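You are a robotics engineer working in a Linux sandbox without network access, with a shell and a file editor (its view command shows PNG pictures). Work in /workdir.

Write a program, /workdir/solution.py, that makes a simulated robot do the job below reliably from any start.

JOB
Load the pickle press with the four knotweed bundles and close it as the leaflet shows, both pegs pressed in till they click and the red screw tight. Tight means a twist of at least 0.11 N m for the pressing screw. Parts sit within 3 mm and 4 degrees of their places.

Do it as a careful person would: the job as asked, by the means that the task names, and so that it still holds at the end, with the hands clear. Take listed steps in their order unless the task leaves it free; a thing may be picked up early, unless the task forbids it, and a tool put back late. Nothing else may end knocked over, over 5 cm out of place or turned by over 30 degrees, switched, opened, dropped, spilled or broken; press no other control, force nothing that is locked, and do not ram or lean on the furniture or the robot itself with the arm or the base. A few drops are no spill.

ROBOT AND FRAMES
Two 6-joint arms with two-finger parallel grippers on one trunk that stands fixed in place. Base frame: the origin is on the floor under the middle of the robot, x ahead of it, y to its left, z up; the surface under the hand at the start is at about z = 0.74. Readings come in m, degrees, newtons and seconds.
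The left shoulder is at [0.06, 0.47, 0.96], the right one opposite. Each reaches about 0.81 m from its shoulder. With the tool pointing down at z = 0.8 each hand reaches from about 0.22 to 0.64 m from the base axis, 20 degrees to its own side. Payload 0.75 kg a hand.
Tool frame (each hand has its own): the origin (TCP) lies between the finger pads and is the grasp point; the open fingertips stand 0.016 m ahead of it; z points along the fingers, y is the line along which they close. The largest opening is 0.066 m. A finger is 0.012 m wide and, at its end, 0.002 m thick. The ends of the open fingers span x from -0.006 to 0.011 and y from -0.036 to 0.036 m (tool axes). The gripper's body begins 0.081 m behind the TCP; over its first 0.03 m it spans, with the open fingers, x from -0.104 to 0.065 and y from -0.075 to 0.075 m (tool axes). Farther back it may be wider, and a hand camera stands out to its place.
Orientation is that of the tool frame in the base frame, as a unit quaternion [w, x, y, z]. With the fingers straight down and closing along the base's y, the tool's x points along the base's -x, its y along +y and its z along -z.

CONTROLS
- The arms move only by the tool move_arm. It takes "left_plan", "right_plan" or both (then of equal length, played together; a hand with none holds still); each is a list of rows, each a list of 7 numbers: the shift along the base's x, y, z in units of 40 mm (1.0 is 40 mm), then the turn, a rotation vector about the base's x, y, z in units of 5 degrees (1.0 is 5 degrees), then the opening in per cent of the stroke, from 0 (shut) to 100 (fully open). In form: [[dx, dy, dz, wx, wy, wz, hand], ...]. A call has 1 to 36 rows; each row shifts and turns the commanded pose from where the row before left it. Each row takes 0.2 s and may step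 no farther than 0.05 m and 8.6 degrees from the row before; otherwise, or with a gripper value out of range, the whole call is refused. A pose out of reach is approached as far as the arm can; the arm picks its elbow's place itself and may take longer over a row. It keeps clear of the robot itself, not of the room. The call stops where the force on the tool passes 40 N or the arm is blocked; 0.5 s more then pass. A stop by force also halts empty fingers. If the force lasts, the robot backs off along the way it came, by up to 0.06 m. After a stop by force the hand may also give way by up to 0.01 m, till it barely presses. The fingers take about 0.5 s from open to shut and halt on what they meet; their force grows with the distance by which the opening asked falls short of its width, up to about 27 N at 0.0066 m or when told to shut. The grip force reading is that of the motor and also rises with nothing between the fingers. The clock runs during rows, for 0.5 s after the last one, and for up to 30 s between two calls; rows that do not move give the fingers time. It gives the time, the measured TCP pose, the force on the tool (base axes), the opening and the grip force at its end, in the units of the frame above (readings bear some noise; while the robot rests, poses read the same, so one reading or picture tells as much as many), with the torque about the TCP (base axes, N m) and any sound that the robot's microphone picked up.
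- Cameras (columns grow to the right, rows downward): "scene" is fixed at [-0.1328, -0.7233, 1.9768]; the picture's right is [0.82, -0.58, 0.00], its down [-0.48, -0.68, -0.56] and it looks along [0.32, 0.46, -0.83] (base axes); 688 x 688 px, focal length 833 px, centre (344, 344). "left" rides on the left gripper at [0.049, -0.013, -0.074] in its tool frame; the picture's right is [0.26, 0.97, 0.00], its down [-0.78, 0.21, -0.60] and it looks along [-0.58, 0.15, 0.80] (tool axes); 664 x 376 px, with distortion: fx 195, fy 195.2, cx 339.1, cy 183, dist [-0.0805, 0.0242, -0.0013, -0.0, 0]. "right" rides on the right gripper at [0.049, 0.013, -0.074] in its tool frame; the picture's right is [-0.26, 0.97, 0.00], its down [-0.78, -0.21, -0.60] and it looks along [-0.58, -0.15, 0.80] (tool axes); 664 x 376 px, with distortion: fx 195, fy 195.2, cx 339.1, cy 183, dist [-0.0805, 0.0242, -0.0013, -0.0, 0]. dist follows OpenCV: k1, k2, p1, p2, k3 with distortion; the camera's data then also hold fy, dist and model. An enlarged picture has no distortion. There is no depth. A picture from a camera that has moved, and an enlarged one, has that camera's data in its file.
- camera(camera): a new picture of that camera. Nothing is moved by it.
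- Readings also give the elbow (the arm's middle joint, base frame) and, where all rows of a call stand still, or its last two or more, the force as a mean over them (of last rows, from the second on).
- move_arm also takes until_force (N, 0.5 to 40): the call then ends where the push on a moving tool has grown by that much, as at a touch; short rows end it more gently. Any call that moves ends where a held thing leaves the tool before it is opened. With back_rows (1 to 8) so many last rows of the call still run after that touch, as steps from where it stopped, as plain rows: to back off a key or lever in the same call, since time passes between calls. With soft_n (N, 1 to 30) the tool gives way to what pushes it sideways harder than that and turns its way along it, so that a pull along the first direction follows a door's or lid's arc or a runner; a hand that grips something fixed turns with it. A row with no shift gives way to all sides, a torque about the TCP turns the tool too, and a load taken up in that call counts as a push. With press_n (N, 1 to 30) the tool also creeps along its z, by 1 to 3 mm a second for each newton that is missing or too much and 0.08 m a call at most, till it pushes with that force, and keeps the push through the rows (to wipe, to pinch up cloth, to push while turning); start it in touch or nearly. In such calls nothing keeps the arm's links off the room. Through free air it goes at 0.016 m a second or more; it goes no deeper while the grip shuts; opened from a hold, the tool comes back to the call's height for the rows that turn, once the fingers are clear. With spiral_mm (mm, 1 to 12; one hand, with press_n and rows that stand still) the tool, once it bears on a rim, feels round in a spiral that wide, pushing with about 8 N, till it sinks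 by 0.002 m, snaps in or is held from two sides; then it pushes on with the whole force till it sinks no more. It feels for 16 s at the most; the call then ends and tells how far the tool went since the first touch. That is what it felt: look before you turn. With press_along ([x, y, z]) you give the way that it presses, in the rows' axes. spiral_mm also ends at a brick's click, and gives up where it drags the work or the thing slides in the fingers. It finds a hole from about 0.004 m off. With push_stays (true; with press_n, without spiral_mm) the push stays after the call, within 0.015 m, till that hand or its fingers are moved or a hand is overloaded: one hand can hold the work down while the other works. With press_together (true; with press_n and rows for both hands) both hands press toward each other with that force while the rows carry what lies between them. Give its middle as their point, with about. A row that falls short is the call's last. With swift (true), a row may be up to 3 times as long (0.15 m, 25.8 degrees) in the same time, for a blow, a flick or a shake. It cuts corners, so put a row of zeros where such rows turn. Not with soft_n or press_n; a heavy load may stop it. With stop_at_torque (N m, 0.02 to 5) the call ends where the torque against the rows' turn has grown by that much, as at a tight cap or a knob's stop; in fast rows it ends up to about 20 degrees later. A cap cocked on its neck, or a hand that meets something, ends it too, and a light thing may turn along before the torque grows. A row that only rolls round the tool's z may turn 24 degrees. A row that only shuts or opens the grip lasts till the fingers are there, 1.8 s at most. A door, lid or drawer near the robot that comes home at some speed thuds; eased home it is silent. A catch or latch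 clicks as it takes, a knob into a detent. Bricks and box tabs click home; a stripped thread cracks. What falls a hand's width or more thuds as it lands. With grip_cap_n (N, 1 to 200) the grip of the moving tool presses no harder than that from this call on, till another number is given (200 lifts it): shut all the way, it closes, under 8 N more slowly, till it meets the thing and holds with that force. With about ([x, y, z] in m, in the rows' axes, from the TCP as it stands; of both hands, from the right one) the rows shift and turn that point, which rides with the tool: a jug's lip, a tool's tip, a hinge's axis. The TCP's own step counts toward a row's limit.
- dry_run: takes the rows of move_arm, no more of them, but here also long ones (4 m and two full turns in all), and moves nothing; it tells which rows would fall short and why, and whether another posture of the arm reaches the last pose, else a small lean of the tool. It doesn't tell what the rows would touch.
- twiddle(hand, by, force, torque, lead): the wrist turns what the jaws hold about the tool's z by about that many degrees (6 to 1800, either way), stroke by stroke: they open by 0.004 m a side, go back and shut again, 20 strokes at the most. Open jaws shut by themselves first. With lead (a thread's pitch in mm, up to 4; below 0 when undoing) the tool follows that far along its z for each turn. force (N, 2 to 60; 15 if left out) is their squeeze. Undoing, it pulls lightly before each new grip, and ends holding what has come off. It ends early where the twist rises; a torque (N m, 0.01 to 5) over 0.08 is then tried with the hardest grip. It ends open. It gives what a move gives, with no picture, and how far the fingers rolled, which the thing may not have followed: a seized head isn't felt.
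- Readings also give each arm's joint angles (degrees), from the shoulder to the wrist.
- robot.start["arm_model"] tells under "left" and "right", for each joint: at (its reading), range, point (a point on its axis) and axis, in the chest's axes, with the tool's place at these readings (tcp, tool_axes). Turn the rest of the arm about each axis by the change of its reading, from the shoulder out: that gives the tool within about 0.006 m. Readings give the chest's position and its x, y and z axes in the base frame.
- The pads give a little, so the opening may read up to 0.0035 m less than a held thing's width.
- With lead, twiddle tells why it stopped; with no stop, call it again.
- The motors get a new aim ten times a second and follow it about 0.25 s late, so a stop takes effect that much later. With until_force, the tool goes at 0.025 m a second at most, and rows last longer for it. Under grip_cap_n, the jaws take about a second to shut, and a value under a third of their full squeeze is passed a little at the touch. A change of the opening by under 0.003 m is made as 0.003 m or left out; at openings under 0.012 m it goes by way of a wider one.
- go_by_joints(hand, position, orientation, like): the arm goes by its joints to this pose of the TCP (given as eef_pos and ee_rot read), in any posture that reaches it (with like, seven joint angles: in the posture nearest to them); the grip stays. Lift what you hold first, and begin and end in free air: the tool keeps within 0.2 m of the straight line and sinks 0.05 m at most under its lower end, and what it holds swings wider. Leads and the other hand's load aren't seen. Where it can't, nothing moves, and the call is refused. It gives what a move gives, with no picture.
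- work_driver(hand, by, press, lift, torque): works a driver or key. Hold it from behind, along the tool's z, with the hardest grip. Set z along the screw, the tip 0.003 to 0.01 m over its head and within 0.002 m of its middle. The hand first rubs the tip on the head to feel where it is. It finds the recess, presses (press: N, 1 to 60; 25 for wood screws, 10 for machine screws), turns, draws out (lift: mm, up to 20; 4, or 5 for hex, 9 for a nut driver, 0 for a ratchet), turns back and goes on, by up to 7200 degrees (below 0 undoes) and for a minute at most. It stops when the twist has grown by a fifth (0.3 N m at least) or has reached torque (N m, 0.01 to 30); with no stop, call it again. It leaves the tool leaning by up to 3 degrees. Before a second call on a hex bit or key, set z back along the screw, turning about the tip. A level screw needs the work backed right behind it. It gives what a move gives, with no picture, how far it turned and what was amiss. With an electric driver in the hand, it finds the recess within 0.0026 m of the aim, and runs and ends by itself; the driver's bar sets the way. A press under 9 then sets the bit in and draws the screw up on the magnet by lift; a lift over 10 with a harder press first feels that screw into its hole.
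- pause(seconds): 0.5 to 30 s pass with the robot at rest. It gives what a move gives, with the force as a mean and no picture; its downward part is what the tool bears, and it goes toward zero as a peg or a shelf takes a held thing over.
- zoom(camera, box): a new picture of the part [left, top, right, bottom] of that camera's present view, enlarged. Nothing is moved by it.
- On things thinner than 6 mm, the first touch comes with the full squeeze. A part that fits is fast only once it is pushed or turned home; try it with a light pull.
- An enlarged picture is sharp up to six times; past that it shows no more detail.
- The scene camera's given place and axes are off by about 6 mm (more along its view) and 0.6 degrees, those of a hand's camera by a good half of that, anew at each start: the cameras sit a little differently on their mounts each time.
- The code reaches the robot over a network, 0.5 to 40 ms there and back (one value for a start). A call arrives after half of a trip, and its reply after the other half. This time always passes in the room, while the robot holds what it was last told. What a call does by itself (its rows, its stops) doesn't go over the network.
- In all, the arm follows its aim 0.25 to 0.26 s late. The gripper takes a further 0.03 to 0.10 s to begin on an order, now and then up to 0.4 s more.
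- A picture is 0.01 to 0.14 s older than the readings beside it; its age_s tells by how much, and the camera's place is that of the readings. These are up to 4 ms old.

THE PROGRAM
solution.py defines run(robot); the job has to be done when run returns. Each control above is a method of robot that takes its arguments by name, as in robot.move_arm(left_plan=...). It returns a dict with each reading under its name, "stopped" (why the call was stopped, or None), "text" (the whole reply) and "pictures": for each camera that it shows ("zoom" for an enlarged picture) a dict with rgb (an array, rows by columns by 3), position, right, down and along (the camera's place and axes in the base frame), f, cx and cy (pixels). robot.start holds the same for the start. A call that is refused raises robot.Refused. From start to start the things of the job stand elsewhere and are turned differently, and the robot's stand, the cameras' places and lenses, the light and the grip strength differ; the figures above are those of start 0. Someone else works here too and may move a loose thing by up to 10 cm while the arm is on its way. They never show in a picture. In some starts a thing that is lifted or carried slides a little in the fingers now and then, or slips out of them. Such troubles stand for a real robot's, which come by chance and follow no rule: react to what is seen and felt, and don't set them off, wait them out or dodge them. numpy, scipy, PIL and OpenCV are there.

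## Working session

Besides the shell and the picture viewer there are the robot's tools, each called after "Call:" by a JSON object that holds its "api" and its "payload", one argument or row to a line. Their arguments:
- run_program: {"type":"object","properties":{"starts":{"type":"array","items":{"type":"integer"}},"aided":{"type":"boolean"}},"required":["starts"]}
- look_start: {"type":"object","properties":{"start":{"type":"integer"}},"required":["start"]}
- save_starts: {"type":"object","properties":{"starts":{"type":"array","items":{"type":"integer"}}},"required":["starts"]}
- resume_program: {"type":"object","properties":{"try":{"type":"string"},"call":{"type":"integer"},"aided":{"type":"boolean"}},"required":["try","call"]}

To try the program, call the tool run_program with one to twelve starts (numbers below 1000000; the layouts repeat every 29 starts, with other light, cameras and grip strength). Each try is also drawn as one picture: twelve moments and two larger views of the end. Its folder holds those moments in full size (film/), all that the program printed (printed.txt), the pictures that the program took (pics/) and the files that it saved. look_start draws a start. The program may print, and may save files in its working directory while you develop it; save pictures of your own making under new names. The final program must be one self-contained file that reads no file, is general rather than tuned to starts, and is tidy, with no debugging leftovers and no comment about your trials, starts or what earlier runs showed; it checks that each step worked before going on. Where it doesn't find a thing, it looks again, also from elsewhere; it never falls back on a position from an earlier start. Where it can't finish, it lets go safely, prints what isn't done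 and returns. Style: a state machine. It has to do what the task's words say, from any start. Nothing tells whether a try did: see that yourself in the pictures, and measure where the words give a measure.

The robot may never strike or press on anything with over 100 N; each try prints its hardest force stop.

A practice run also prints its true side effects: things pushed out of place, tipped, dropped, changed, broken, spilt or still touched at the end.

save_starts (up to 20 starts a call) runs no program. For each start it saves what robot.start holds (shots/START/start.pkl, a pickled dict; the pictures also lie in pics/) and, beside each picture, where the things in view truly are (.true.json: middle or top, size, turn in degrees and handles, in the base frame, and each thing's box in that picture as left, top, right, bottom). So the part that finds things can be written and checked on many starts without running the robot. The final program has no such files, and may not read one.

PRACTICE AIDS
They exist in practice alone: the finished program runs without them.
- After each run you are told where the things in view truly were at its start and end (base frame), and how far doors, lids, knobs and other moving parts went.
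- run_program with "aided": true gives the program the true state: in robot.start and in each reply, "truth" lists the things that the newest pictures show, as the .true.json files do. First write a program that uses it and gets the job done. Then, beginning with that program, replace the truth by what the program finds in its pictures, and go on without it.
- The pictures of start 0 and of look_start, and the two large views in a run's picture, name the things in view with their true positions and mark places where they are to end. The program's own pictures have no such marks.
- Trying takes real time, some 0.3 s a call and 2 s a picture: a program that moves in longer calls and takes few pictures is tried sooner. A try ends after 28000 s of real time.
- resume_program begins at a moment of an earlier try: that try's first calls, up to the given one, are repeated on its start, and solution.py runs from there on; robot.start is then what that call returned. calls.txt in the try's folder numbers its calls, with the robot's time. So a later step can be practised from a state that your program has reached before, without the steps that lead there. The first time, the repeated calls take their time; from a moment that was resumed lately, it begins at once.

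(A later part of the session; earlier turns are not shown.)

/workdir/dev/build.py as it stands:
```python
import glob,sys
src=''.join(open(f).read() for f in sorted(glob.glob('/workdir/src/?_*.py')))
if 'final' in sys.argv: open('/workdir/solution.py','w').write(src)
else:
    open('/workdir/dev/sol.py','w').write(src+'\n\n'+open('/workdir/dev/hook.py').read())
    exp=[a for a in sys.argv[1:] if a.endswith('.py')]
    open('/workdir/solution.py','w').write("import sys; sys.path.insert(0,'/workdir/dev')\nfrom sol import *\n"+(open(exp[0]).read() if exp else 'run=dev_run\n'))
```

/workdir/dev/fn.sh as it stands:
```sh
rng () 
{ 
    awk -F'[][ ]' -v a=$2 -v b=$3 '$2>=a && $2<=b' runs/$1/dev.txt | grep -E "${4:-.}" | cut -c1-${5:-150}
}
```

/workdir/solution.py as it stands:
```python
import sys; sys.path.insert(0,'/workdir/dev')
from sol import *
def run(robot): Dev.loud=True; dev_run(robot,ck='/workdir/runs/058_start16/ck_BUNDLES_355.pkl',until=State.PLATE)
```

Call:
{"api": "resume_program", "payload": {
  "try": "058_start16",
  "call": 355,
  "aided": true
}}

```text
start 16: the program ran to its end; ended at 691 s after 156 calls; force stops 0; side effects: none; picture: runs/060_start16/film.png
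truly, at the start (base frame, m): pickle press tub middle [0.472, 0.083, 0.773], turned 1.0 degrees; drain grid middle [0.501, 0.264, 0.761], turned 8.0 degrees; knotweed bundle middle [0.37, 0.386, 0.762], turned 4.0 degrees; knotweed bundle middle [0.424, 0.393, 0.762], turned 0.0 degrees; knotweed bundle middle [0.478, 0.381, 0.762], turned -2.0 degrees; knotweed bundle middle [0.687, 0.448, 0.754], turned -168.0 degrees; pressing plate middle [0.46, -0.139, 0.758], turned 0.0 degrees; pickle press lid middle [0.46, -0.259, 0.761], turned 0.0 degrees; locking peg middle [0.317, -0.027, 0.75], turned -136.0 degrees; locking peg middle [0.597, -0.423, 0.75], turned 174.0 degrees; pressing screw middle [0.36, -0.396, 0.761], turned 144.0 degrees; knotweed bundle board middle [0.453, 0.329, 0.744], turned -88.0 degrees; pickle press board middle [0.46, -0.243, 0.754], turned -90.0 degrees
truly, at the end (base frame, m): pickle press tub middle [0.406, 0.105, 0.773], turned -17.0 degrees; drain grid middle [0.407, 0.103, 0.757], turned -17.0 degrees; knotweed bundle middle [0.348, 0.122, 0.762], turned -16.0 degrees; knotweed bundle middle [0.464, 0.087, 0.762], turned 165.0 degrees; knotweed bundle middle [0.428, 0.098, 0.762], turned -17.0 degrees; knotweed bundle middle [0.381, 0.111, 0.762], turned -17.0 degrees; pressing plate middle [0.46, -0.139, 0.758], turned 0.0 degrees; pickle press lid middle [0.46, -0.259, 0.761], turned 0.0 degrees; locking peg middle [0.317, -0.027, 0.75], turned -136.0 degrees; locking peg middle [0.597, -0.423, 0.75], turned 174.0 degrees; pressing screw middle [0.36, -0.396, 0.761], turned 144.0 degrees; knotweed bundle board middle [0.453, 0.329, 0.744], turned -88.0 degrees; pickle press leaflet middle [0.73, 0.017, 0.873], turned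 -85.0 degrees; pickle press board middle [0.46, -0.243, 0.754], turned -90.0 degrees
```

```bash
cd /workdir; . dev/fn.sh; rng 060_start16 355 900 'PRINT|TOOK|SIGHT|REVIEW|ALL|LAID|STATE|direct|relay|handiest' 150 | uniq -f2
```

```text
[355 486] STATE BUNDLES t 0 cpu 1
[360 499] REVIEW True bundle [-25.2  -0.8  21.7] yaw 0.3 tilt 0.2 TRUE [-25.   -0.3  22. ] yaw 0 tilt 57
[360 499] ALL G(2.2 -0.4 4 y0 t0) B(-59.5 -0.4 22 y1 t0) B(64.2 -1.3 22 y-1 t0) B(25.3 -0.6 22 y1 t0) B(-25.0 -0.3 22 y0 t57)
[362 499] REVIEW True bundle [-59.8   0.4  21.7] yaw 1.1 tilt 0.2 TRUE [-59.5  -0.4  22. ] yaw 1 tilt 0
[362 499] ALL G(2.2 -0.4 4 y0 t0) B(-59.5 -0.4 22 y1 t0) B(64.2 -1.3 22 y-1 t0) B(25.3 -0.6 22 y1 t0) B(-25.0 -0.3 22 y0 t57)
[364 499] REVIEW False bundle [63.4 -1.  21.8] yaw -0.5 tilt 0.1 TRUE [64.2 -1.3 22. ] yaw -1 tilt 0
[364 499] ALL G(2.2 -0.4 4 y0 t0) B(-59.5 -0.4 22 y1 t0) B(64.2 -1.3 22 y-1 t0) B(25.3 -0.6 22 y1 t0) B(-25.0 -0.3 22 y0 t57)
[366 499] REVIEW True bundle [24.7 -0.3 21.7] yaw 1.1 tilt 0.1 TRUE [25.3 -0.6 22. ] yaw 1 tilt 0
[366 499] ALL G(2.2 -0.4 4 y0 t0) B(-59.5 -0.4 22 y1 t0) B(64.2 -1.3 22 y-1 t0) B(25.3 -0.6 22 y1 t0) B(-25.0 -0.3 22 y0 t57)
[366 499] STATE BUNDLES t 13 cpu 6
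[372 505] REVIEW False bundle [63.5 -1.2 21.7] yaw -0.8 tilt 0.1 TRUE [64.2 -1.3 22. ] yaw -1 tilt 0
[372 505] ALL G(2.2 -0.4 4 y0 t0) B(-59.5 -0.4 22 y1 t0) B(64.2 -1.3 22 y-1 t0) B(25.3 -0.6 22 y1 t0) B(-25.0 -0.3 22 y0 t57)
[372 505] direct inf
[372 505] handiest 2.5 left -90 -8 0 0 0.029
[388 534] TOOK bundle left yaw lean roll -90 -8 0 cost 2.5
[388 534] direct 1.8
[400 555] STATE BUNDLES t 50 cpu 16
[406 559] REVIEW False bundle [63.8 -1.5 21.7] yaw 0.2 tilt 0.3 TRUE [64.2 -1.3 22. ] yaw -1 tilt 0
[406 559] ALL G(2.2 -0.4 4 y0 t0) B(-59.5 -0.4 22 y1 t0) B(64.2 -1.3 22 y-1 t0) B(-25.0 -0.3 22 y0 t57)
[406 559] direct 9.9
[420 584] TOOK bundle left yaw lean roll -90 0 -23 cost 9.9
[420 584] direct 1.1
[427 589] SIGHT bundle [66.4 -2.4 31. ] yaw -1.2 tilt 4.7 TRUE [64.5 -2.2 32. ] yaw -1 tilt 0
[434 597] SIGHT bundle [60.1  1.1 31. ] yaw -0.6 tilt 0.6 TRUE [58.9  2.3 32. ] yaw 1 tilt 5
[441 604] SIGHT bundle [59.7  0.3 31.8] yaw -0.4 tilt 0.3 TRUE [58.5  0.1 34. ] yaw 1 tilt 5
[443 609] LAID [60.   0.  32.7] grasp [-7.8 -2.2 14.5]
[448 611] REVIEW True bundle [60.4  0.2 21.5] yaw 1.0 tilt 0.3 TRUE [60.7 -0.3 22. ] yaw 2 tilt 0
[448 611] ALL G(1.5 -1.6 4 y0 t0) B(-60.4 -0.7 22 y1 t0) B(60.7 -0.3 22 y2 t0) B(-25.7 -1.6 22 y0 t57)
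[448 611] STATE BUNDLES t 99 cpu 32
[448 611] direct 1.5
[462 639] TOOK bundle left yaw lean roll -90 0 0 cost 1.5
[462 639] direct 1.3
[473 654] SIGHT bundle [22.5 -0.4 93.8] yaw 0.5 tilt 0.5 TRUE [22.1 -0.6 94. ] yaw 0 tilt 1
[480 660] SIGHT bundle [23.4  0.4 50.2] yaw 0.0 tilt 0.4 TRUE [23.1 -0.3 50. ] yaw 0 tilt 1
[487 666] SIGHT bundle [23.2  1.4 41.5] yaw -0.0 tilt 0.4 TRUE [22.8  0.7 42. ] yaw 0 tilt 1
[493 671] SIGHT bundle [22.7 -0.4 41.7] yaw 0.0 tilt 0.1 TRUE [22.1 -0.6 42. ] yaw 0 tilt 1
[495 675] LAID [23.   0.  42.7] grasp [-0.1 -2.8 10.8]
[500 676] REVIEW True bundle [22.9 -0.6 21.7] yaw -0.0 tilt 0.1 TRUE [23.1 -0.3 22. ] yaw 0 tilt 0
[500 676] ALL G(1.5 -1.6 4 y0 t0) B(-60.4 -0.7 22 y1 t0) B(60.7 -0.3 22 y2 t0) B(23.1 -0.3 22 y0 t0) B(-25.7 -1.6 22 y0 t57)
[500 676] STATE BUNDLES t 145 cpu 41
[505 689] REVIEW True bundle [-25.3  -0.7  21.7] yaw 0.3 tilt 0.2 TRUE [-25.7  -1.6  22. ] yaw 0 tilt 57
[505 689] ALL G(1.5 -1.6 4 y0 t0) B(-60.4 -0.7 22 y1 t0) B(60.7 -0.3 22 y2 t0) B(23.1 -0.3 22 y0 t0) B(-25.7 -1.6 22 y0 t57)
[507 689] REVIEW True bundle [-59.5   0.4  21.7] yaw 1.3 tilt 0.2 TRUE [-60.4  -0.7  22. ] yaw 1 tilt 0
[507 689] ALL G(1.5 -1.6 4 y0 t0) B(-60.4 -0.7 22 y1 t0) B(60.7 -0.3 22 y2 t0) B(23.1 -0.3 22 y0 t0) B(-25.7 -1.6 22 y0 t57)
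[509 689] REVIEW True bundle [60.8  0.1 21.7] yaw 1.2 tilt 0.1 TRUE [60.7 -0.3 22. ] yaw 2 tilt 0
[509 689] ALL G(1.5 -1.6 4 y0 t0) B(-60.4 -0.7 22 y1 t0) B(60.7 -0.3 22 y2 t0) B(23.1 -0.3 22 y0 t0) B(-25.7 -1.6 22 y0 t57)
[511 689] REVIEW True bundle [22.9  0.1 21.7] yaw 0.1 tilt 0.1 TRUE [23.1 -0.3 22. ] yaw 0 tilt 0
[511 689] ALL G(1.5 -1.6 4 y0 t0) B(-60.4 -0.7 22 y1 t0) B(60.7 -0.3 22 y2 t0) B(23.1 -0.3 22 y0 t0) B(-25.7 -1.6 22 y0 t57)
[511 689] STATE PLATE t 157 cpu 45
```

```bash
cd /workdir; wc -l src/*.py; python3 dev/build.py; ls runs | tail -5; cat dev/fin.py; cat dev/sum.sh
```

```text
   129 src/a_geometry.py
   202 src/b_shapes.py
   267 src/c_vision.py
   203 src/d_arm.py
   240 src/e_map.py
   309 src/f_eyes.py
   326 src/g_planner.py
   432 src/h_skills.py
   636 src/i_job.py
  2744 total
058_start24
058_start5
058_start8
059_start16
060_start16
import re,glob,sys,numpy as np
for pre in sys.argv[1:]:
  for d in sorted(glob.glob(f'/workdir/runs/{pre}_start*')):
    L=[l for l in open(d+'/dev.txt') if ' ALL ' in l or 'FINAL' in l]
    last=[l for l in L if l.count('B(')==4]
    if not last: continue
    def errs(l):
        B=np.array(sorted((float(a),float(b)) for a,b in re.findall(r'B\((\S+) (\S+)',l))); return B-[[-60.5,0],[-23,0],[23,0],[60.5,0]]
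    E=np.mean([errs(l) for l in last[-2:]],0); g=re.search(r'G\((\S+) (\S+)',last[-1]).groups()
    print(d[-11:].replace('_start','/').strip('s/'),'max %.1f'%np.linalg.norm(E,axis=1).max(),' '.join('(%.1f %.1f)'%tuple(e) for e in E),'G',*g)
#!/bin/bash
# usage: sum.sh 056 [width]
for d in /workdir/runs/$1_start*; do echo "== ${d##*/}"; grep -E 'PRINT|STOP|CRASH' $d/dev.txt | grep -v 'torque grew\|loaded and closed' | sed 's/PRINT Trying to [^:]*://; s/; the commanded pose.*//; s/STOP stopped in//' | cut -c1-${2:-110}; grep FINAL $d/dev.txt | grep -o '[GB]([^)]*)' | tr '\n' ' '; echo; done
```

Call:
{"api": "run_program", "payload": {
  "starts": [7,9,11,14,15,18,3],
  "aided": true
}}

```text
start 7: the program ran to its end; ended at 1435 s after 1046 calls; force stops 0; side effects: none; picture: runs/061_start7/film.png
truly, at the start (base frame, m): pickle press tub middle [0.451, 0.046, 0.773], turned -12.0 degrees; drain grid middle [0.46, 0.266, 0.761], turned 0.0 degrees; knotweed bundle middle [0.379, 0.388, 0.762], turned 2.0 degrees; knotweed bundle middle [0.433, 0.393, 0.762], turned -2.0 degrees; knotweed bundle middle [0.487, 0.389, 0.762], turned 1.0 degrees; knotweed bundle middle [0.663, 0.429, 0.754], turned -68.0 degrees; pressing plate middle [0.397, -0.108, 0.758], turned -3.0 degrees; pickle press lid middle [0.437, -0.237, 0.761], turned -2.0 degrees; locking peg middle [0.599, -0.4, 0.75], turned -17.0 degrees; locking peg middle [0.327, -0.339, 0.758], turned -105.0 degrees; pressing screw middle [0.665, -0.324, 0.753], turned 172.0 degrees; pickle press board middle [0.438, -0.221, 0.754], turned -92.0 degrees; knotweed bundle board middle [0.46, 0.328, 0.744], turned -90.0 degrees
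truly, at the end (base frame, m): pickle press tub middle [0.393, 0.076, 0.773], turned -1.0 degrees; drain grid middle [0.393, 0.075, 0.757], turned -1.0 degrees; knotweed bundle middle [0.371, 0.076, 0.762], turned -2.0 degrees; knotweed bundle middle [0.454, 0.075, 0.762], turned -180.0 degrees; knotweed bundle middle [0.335, 0.076, 0.762], turned -1.0 degrees; knotweed bundle middle [0.416, 0.076, 0.762], turned 179.0 degrees; pressing plate middle [0.395, 0.076, 0.786], turned -1.0 degrees; pickle press lid middle [0.394, 0.077, 0.813], turned -1.0 degrees; locking peg middle [0.297, 0.078, 0.811], turned -79.0 degrees; locking peg middle [0.489, 0.074, 0.811], turned -100.0 degrees; pressing screw middle [0.394, 0.077, 0.821], turned -176.0 degrees; pickle press board middle [0.438, -0.221, 0.754], turned -92.0 degrees
[1046] The press is loaded and closed, both pegs have clicked and the screw is tight.

start 9: the program ran to its end; ended at 970 s after 764 calls; force stops 0; side effects: none; picture: runs/061_start9/film.png
truly, at the start (base frame, m): pickle press tub middle [0.477, 0.073, 0.773], turned -179.0 degrees; drain grid middle [0.46, 0.266, 0.761], turned 0.0 degrees; knotweed bundle middle [0.366, 0.486, 0.758], turned -29.0 degrees; knotweed bundle middle [0.417, 0.377, 0.762], turned 20.0 degrees; knotweed bundle middle [0.487, 0.389, 0.762], turned 1.0 degrees; knotweed bundle middle [0.587, 0.24, 0.754], turned -2.0 degrees; pressing plate middle [0.423, -0.095, 0.758], turned -134.0 degrees; pickle press lid middle [0.452, -0.258, 0.761], turned 0.0 degrees; locking peg middle [0.296, -0.345, 0.75], turned 23.0 degrees; locking peg middle [0.738, -0.229, 0.75], turned 72.0 degrees; pressing screw middle [0.491, -0.424, 0.751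], turned -125.0 degrees; pickle press board middle [0.452, -0.242, 0.754], turned -90.0 degrees; knotweed bundle board middle [0.46, 0.328, 0.744], turned -90.0 degrees
truly, at the end (base frame, m): pickle press tub middle [0.354, 0.069, 0.773], turned 91.0 degrees; drain grid middle [0.354, 0.069, 0.757], turned 91.0 degrees; knotweed bundle middle [0.356, 0.008, 0.762], turned 92.0 degrees; knotweed bundle middle [0.354, 0.13, 0.762], turned -88.0 degrees; knotweed bundle middle [0.355, 0.046, 0.762], turned 91.0 degrees; knotweed bundle middle [0.354, 0.093, 0.762], turned 91.0 degrees; pressing plate middle [0.354, 0.068, 0.786], turned -90.0 degrees; pickle press lid middle [0.355, 0.069, 0.813], turned 91.0 degrees; locking peg middle [0.355, -0.027, 0.811], turned -109.0 degrees; pressing screw middle [0.491, -0.424, 0.751], turned -125.0 degrees; pickle press board middle [0.452, -0.242, 0.754], turned -90.0 degrees
[764] Not done: press both pegs in till they click; put the screw into the lid; tighten the screw

start 11: the program ran to its end; ended at 575 s after 471 calls; force stops 0; side effects: none; picture: runs/061_start11/film.png
truly, at the start (base frame, m): pickle press tub middle [0.508, 0.165, 0.773], turned -96.0 degrees; drain grid middle [0.476, 0.366, 0.761], turned 0.0 degrees; knotweed bundle middle [0.395, 0.488, 0.762], turned 2.0 degrees; knotweed bundle middle [0.449, 0.493, 0.762], turned -2.0 degrees; knotweed bundle middle [0.503, 0.489, 0.762], turned 1.0 degrees; knotweed bundle middle [0.579, 0.502, 0.762], turned 3.0 degrees; pressing plate middle [0.483, -0.03, 0.758], turned -4.0 degrees; pickle press lid middle [0.474, -0.15, 0.761], turned -4.0 degrees; locking peg middle [0.298, -0.371, 0.75], turned -114.0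 degrees; locking peg middle [0.371, -0.397, 0.75], turned 73.0 degrees; pressing screw middle [0.439, -0.311, 0.753], turned 96.0 degrees; pickle press board middle [0.475, -0.134, 0.754], turned -94.0 degrees; knotweed bundle board middle [0.476, 0.428, 0.744], turned -90.0 degrees; pickle press leaflet middle [0.729, 0.186, 0.873], turned -88.0 degrees
truly, at the end (base frame, m): pickle press tub middle [0.371, 0.149, 0.773], turned -90.0 degrees; drain grid middle [0.371, 0.148, 0.757], turned -89.0 degrees; knotweed bundle middle [0.372, 0.208, 0.762], turned -91.0 degrees; knotweed bundle middle [0.372, 0.089, 0.762], turned 91.0 degrees; knotweed bundle middle [0.371, 0.172, 0.762], turned -89.0 degrees; knotweed bundle middle [0.371, 0.126, 0.762], turned -90.0 degrees; pressing plate middle [0.37, 0.15, 0.786], turned 90.0 degrees; pickle press lid middle [0.474, -0.15, 0.761], turned -4.0 degrees; locking peg middle [0.298, -0.371, 0.75], turned -114.0 degrees; locking peg middle [0.371, -0.397, 0.75], turned 73.0 degrees; pressing screw middle [0.439, -0.311, 0.753], turned 96.0 degrees; pickle press board middle [0.475, -0.134, 0.754], turned -94.0 degrees; pickle press leaflet middle [0.729, 0.186, 0.873], turned -88.0 degrees; knotweed bundle board middle [0.476, 0.428, 0.744], turned -90.0 degrees
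[471] Not done: put the lid on; press both pegs in till they click; put the screw into the lid; tighten the screw

start 14: the program ran to its end; ended at 1029 s after 700 calls; force stops 0; side effects: none; picture: runs/061_start14/film.png
truly, at the start (base frame, m): pickle press tub middle [0.365, 0.089, 0.773], turned -149.0 degrees; drain grid middle [0.36, 0.266, 0.761], turned 0.0 degrees; knotweed bundle middle [0.451, 0.529, 0.754], turned 43.0 degrees; knotweed bundle middle [0.333, 0.393, 0.762], turned -2.0 degrees; knotweed bundle middle [0.387, 0.389, 0.762], turned 1.0 degrees; knotweed bundle middle [0.494, 0.401, 0.759], turned 132.0 degrees; pressing plate middle [0.363, -0.135, 0.758], turned 0.0 degrees; pickle press lid middle [0.362, -0.255, 0.761], turned 0.0 degrees; locking peg middle [0.273, -0.037, 0.75], turned -87.0 degrees; locking peg middle [0.614, -0.329, 0.75], turned -44.0 degrees; pressing screw middle [0.418, -0.443, 0.753], turned 28.0 degrees; knotweed bundle board middle [0.36, 0.328, 0.744], turned -90.0 degrees; pickle press board middle [0.362, -0.239, 0.754], turned -90.0 degrees; pickle press leaflet middle [0.631, 0.061, 0.873], turned -91.0 degrees
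truly, at the end (base frame, m): pickle press tub middle [0.358, 0.084, 0.773], turned -150.0 degrees; drain grid middle [0.358, 0.085, 0.757], turned -150.0 degrees; knotweed bundle middle [0.378, 0.095, 0.762], turned 31.0 degrees; knotweed bundle middle [0.41, 0.115, 0.762], turned -149.0 degrees; knotweed bundle middle [0.338, 0.073, 0.762], turned 31.0 degrees; knotweed bundle middle [0.305, 0.054, 0.762], turned 31.0 degrees; pressing plate middle [0.359, 0.084, 0.786], turned 30.0 degrees; pickle press lid middle [0.359, 0.084, 0.813], turned -150.0 degrees; locking peg middle [0.275, 0.036, 0.811], turned -65.0 degrees; locking peg middle [0.442, 0.131, 0.811], turned -102.0 degrees; pressing screw middle [0.359, 0.084, 0.821], turned -174.0 degrees; knotweed bundle board middle [0.36, 0.328, 0.744], turned -90.0 degrees; pickle press board middle [0.362, -0.239, 0.754], turned -90.0 degrees
[700] The press is loaded and closed, both pegs have clicked and the screw is tight.

start 15: the program ran to its end; ended at 1415 s after 994 calls; force stops 0; side effects: none; picture: runs/061_start15/film.png
truly, at the start (base frame, m): pickle press tub middle [0.385, -0.036, 0.773], turned 117.0 degrees; drain grid middle [0.41, 0.166, 0.761], turned 0.0 degrees; knotweed bundle middle [0.329, 0.288, 0.762], turned 2.0 degrees; knotweed bundle middle [0.383, 0.293, 0.762], turned -2.0 degrees; knotweed bundle middle [0.437, 0.289, 0.762], turned 1.0 degrees; knotweed bundle middle [0.512, 0.275, 0.762], turned 78.0 degrees; pressing plate middle [0.41, -0.239, 0.758], turned 0.0 degrees; pickle press lid middle [0.41, -0.359, 0.761], turned 0.0 degrees; locking peg middle [0.554, -0.258, 0.75], turned -2.0 degrees; locking peg middle [0.564, -0.33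, 0.75], turned -71.0 degrees; pressing screw middle [0.337, -0.574, 0.753], turned -7.0 degrees; knotweed bundle board middle [0.41, 0.228, 0.744], turned -90.0 degrees; pickle press board middle [0.41, -0.343, 0.754], turned -90.0 degrees; pickle press leaflet middle [0.676, -0.02, 0.873], turned -91.0 degrees
truly, at the end (base frame, m): pickle press tub middle [0.314, -0.024, 0.773], turned 93.0 degrees; drain grid middle [0.313, -0.024, 0.757], turned 94.0 degrees; knotweed bundle middle [0.31, 0.036, 0.762], turned -90.0 degrees; knotweed bundle middle [0.314, -0.049, 0.762], turned -86.0 degrees; knotweed bundle middle [0.312, -0.003, 0.762], turned 93.0 degrees; knotweed bundle middle [0.316, -0.085, 0.762], turned -88.0 degrees; pressing plate middle [0.314, -0.024, 0.786], turned 93.0 degrees; pickle press lid middle [0.314, -0.024, 0.813], turned 93.0 degrees; locking peg middle [0.309, 0.071, 0.811], turned -158.0 degrees; pressing screw middle [0.314, -0.024, 0.821], turned -156.0 degrees; knotweed bundle board middle [0.41, 0.228, 0.744], turned -90.0 degrees; pickle press board middle [0.41, -0.343, 0.754], turned -90.0 degrees
[994] The press is loaded and closed, both pegs have clicked and the screw is tight.

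start 18: the program ran to its end; ended at 1393 s after 998 calls; force stops 0; side effects: none; picture: runs/061_start18/film.png
truly, at the start (base frame, m): pickle press tub middle [0.389, -0.025, 0.773], turned 13.0 degrees; drain grid middle [0.41, 0.216, 0.761], turned 0.0 degrees; knotweed bundle middle [0.355, 0.464, 0.754], turned -124.0 degrees; knotweed bundle middle [0.383, 0.343, 0.762], turned -2.0 degrees; knotweed bundle middle [0.437, 0.339, 0.762], turned 1.0 degrees; knotweed bundle middle [0.491, 0.341, 0.762], turned -3.0 degrees; pressing plate middle [0.383, -0.195, 0.758], turned -1.0 degrees; pickle press lid middle [0.38, -0.315, 0.761], turned -1.0 degrees; locking peg middle [0.498, -0.152, 0.758], turned -11.0 degrees; locking peg middle [0.639, -0.459, 0.75], turned 124.0 degrees; pressing screw middle [0.336, -0.464, 0.755], turned 22.0 degrees; knotweed bundle board middle [0.41, 0.278, 0.744], turned -90.0 degrees; pickle press leaflet middle [0.675, 0.047, 0.873], turned -92.0 degrees; pickle press board middle [0.381, -0.299, 0.754], turned -91.0 degrees
truly, at the end (base frame, m): pickle press tub middle [0.346, 0.056, 0.773], turned -7.0 degrees; drain grid middle [0.345, 0.056, 0.757], turned 173.0 degrees; knotweed bundle middle [0.406, 0.047, 0.762], turned -8.0 degrees; knotweed bundle middle [0.284, 0.063, 0.762], turned -6.0 degrees; knotweed bundle middle [0.369, 0.053, 0.762], turned -9.0 degrees; knotweed bundle middle [0.324, 0.059, 0.762], turned -8.0 degrees; pressing plate middle [0.346, 0.057, 0.786], turned 173.0 degrees; pickle press lid middle [0.346, 0.056, 0.813], turned 173.0 degrees; locking peg middle [0.441, 0.044, 0.811], turned -123.0 degrees; locking peg middle [0.251, 0.068, 0.811],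 turned -72.0 degrees; pressing screw middle [0.346, 0.056, 0.821], turned -171.0 degrees; pickle press board middle [0.381, -0.299, 0.754], turned -91.0 degrees; knotweed bundle board middle [0.41, 0.278, 0.744], turned -90.0 degrees
[998] The press is loaded and closed, both pegs have clicked and the screw is tight.

start 3: the program ran to its end; ended at 1118 s after 785 calls; force stops 0; side effects: none; picture: runs/061_start3/film.png
truly, at the start (base frame, m): pickle press tub middle [0.464, 0.107, 0.773], turned 6.0 degrees; drain grid middle [0.47, 0.318, 0.761], turned -94.0 degrees; knotweed bundle middle [0.329, 0.24, 0.754], turned 157.0 degrees; knotweed bundle middle [0.433, 0.493, 0.762], turned -2.0 degrees; knotweed bundle middle [0.487, 0.489, 0.762], turned 1.0 degrees; knotweed bundle middle [0.587, 0.434, 0.759], turned 66.0 degrees; pressing plate middle [0.476, -0.034, 0.758], turned 2.0 degrees; pickle press lid middle [0.479, -0.154, 0.761], turned 2.0 degrees; locking peg middle [0.318, -0.257, 0.75], turned 142.0 degrees; locking peg middle [0.488, -0.246, 0.758], turned -48.0 degrees; pressing screw middle [0.599, -0.35, 0.753], turned 112.0 degrees; pickle press board middle [0.479, -0.138, 0.754], turned -88.0 degrees; knotweed bundle board middle [0.46, 0.428, 0.744], turned -90.0 degrees; pickle press leaflet middle [0.724, 0.159, 0.873], turned -92.0 degrees
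truly, at the end (base frame, m): pickle press tub middle [0.411, 0.107, 0.773], turned -22.0 degrees; drain grid middle [0.41, 0.107, 0.757], turned -22.0 degrees; knotweed bundle middle [0.467, 0.085, 0.762], turned -21.0 degrees; knotweed bundle middle [0.356, 0.129, 0.762], turned -21.0 degrees; knotweed bundle middle [0.432, 0.099, 0.762], turned -22.0 degrees; knotweed bundle middle [0.389, 0.116, 0.762], turned -22.0 degrees; pressing plate middle [0.411, 0.108, 0.786], turned -22.0 degrees; pickle press lid middle [0.41, 0.107, 0.813], turned -21.0 degrees; locking peg middle [0.5, 0.071, 0.811], turned -113.0 degrees; locking peg middle [0.321, 0.142, 0.811], turned -135.0 degrees; pressing screw middle [0.41, 0.107, 0.821], turned 176.0 degrees
[785] The press is loaded and closed, both pegs have clicked and the screw is tight.
```

```bash
cd /workdir; sed -i 's/60\.5/60/g' dev/fin.py; dev/sum.sh 061 170; python3 dev/fin.py 061
```

```text
== 061_start11
[241 280]  row 6 (left hand): the held thing left the tool
[242 281]  the bundle slipped out of the fingers
[470 560]  the left hand has no free way
[470 560]  the left hand has no free way
[470 560]  the left hand has no free way
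[470 560]  the left hand has no free way
[470 560]  the left hand has no free way
[470 560]  the left hand has no free way
[470 560]  the left hand has no free way
[471 575] PRINT Not done: put the lid on; press both pegs in till they click; put the screw into the lid; tighten the screw
G(-1.0 0.0 4 y1 t0) B(59.0 -1.0 22 y-1 t0) B(-60.0 -1.0 22 y1 t57) B(23.0 0.0 22 y1 t0) B(-23.0 0.0 22 y0 t0) 
== 061_start14
[449 614]  the tub is not to be seen
G(0.5 0.9 4 y0 t0) B(22.8 -0.5 22 y1 t0) B(60.5 0.8 22 y1 t0) B(-22.8 0.5 22 y1 t0) B(-60.9 0.5 22 y1 t0) 
== 061_start15
[150 206]  the grid does not come to its place
[201 265]  the grid does not come to its place
[406 534]  the bundle does not sit in its place
[816 1122]  the peg has slid in the fingers
G(0.1 1.0 4 y1 t0) B(60.1 0.9 22 y-3 t0) B(-25.0 1.3 22 y1 t0) B(21.1 0.9 22 y0 t0) B(-61.0 1.2 22 y-1 t0) 
== 061_start18
[162 171]  the grid is not where it was
[354 427]  the bundle does not come to its place
[418 493]  the bundle does not sit in its place
[684 897]  the lid did not sink into the tub
[706 934]  row 2 (right hand): it sank and bears again, or is held from two sides
G(-1.0 -0.1 4 y0 t0) B(60.6 -1.6 22 y-1 t0) B(-62.4 -0.6 22 y1 t0) B(23.2 -0.2 22 y-2 t0) B(-22.2 0.3 22 y-1 t0) 
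== 061_start3
G(-0.9 -0.4 4 y0 t0) B(60.2 0.6 22 y1 t0) B(-59.2 -0.2 22 y1 t0) B(22.5 0.4 22 y0 t0) B(-23.8 0.1 22 y0 t0) 
== 061_start7
[169 226]  the fingers met something on the way to the bundle
[181 238]  the bundle is not where it was
[304 387]  the bundle does not sit in its place
[357 449]  the bundle does not sit in its place
[409 509]  the bundle does not sit in its place
G(-0.0 1.0 4 y0 t0) B(22.0 0.4 22 y-1 t0) B(-61.0 -0.1 22 y1 t0) B(58.0 1.0 22 y0 t0) B(-23.0 -0.4 22 y0 t0) 
== 061_start9
[617 825]  no hand could bring the peg to its place
[630 845]  no hand could bring the peg to its place
[664 882]  no hand could bring the peg to its place
[673 898]  the right arm cannot follow the way
[707 922]  the peg is not where it was
[734 941]  the peg is not where it was
[763 962]  the peg is not where it was
[764 970] PRINT Not done: press both pegs in till they click; put the screw into the lid; tighten the screw
G(0.0 0.0 4 y0 t0) B(61.0 0.9 22 y1 t0) B(-61.0 1.1 22 y1 t0) B(23.0 0.6 22 y0 t0) B(-24.0 0.4 22 y0 t0) 
061/11 max 1.4 (0.0 -1.0) (0.0 0.0) (0.0 0.0) (-1.0 -1.0) G -1.0 0.0
061/14 max 1.4 (-1.4 0.2) (-0.1 0.2) (-0.6 -0.5) (-0.1 1.2) G 0.5 0.9
061/15 max 1.7 (-0.5 0.1) (-1.5 0.9) (-1.4 0.8) (0.6 0.9) G 0.1 1.0
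061/18 max 2.3 (-2.2 -0.4) (0.8 0.4) (0.1 0.2) (0.4 -1.2) G -1.0 -0.1
061/3 max 1.0 (0.6 -0.8) (-0.5 0.0) (-0.7 0.1) (0.6 0.2) G -0.9 -0.4
061/7 max 1.8 (-0.5 0.5) (0.5 -0.7) (-0.5 0.7) (-1.5 1.0) G -0.0 1.0
061/9 max 1.4 (-1.0 1.1) (-1.0 0.2) (0.0 0.3) (1.0 0.9) G 0.0 0.0
```

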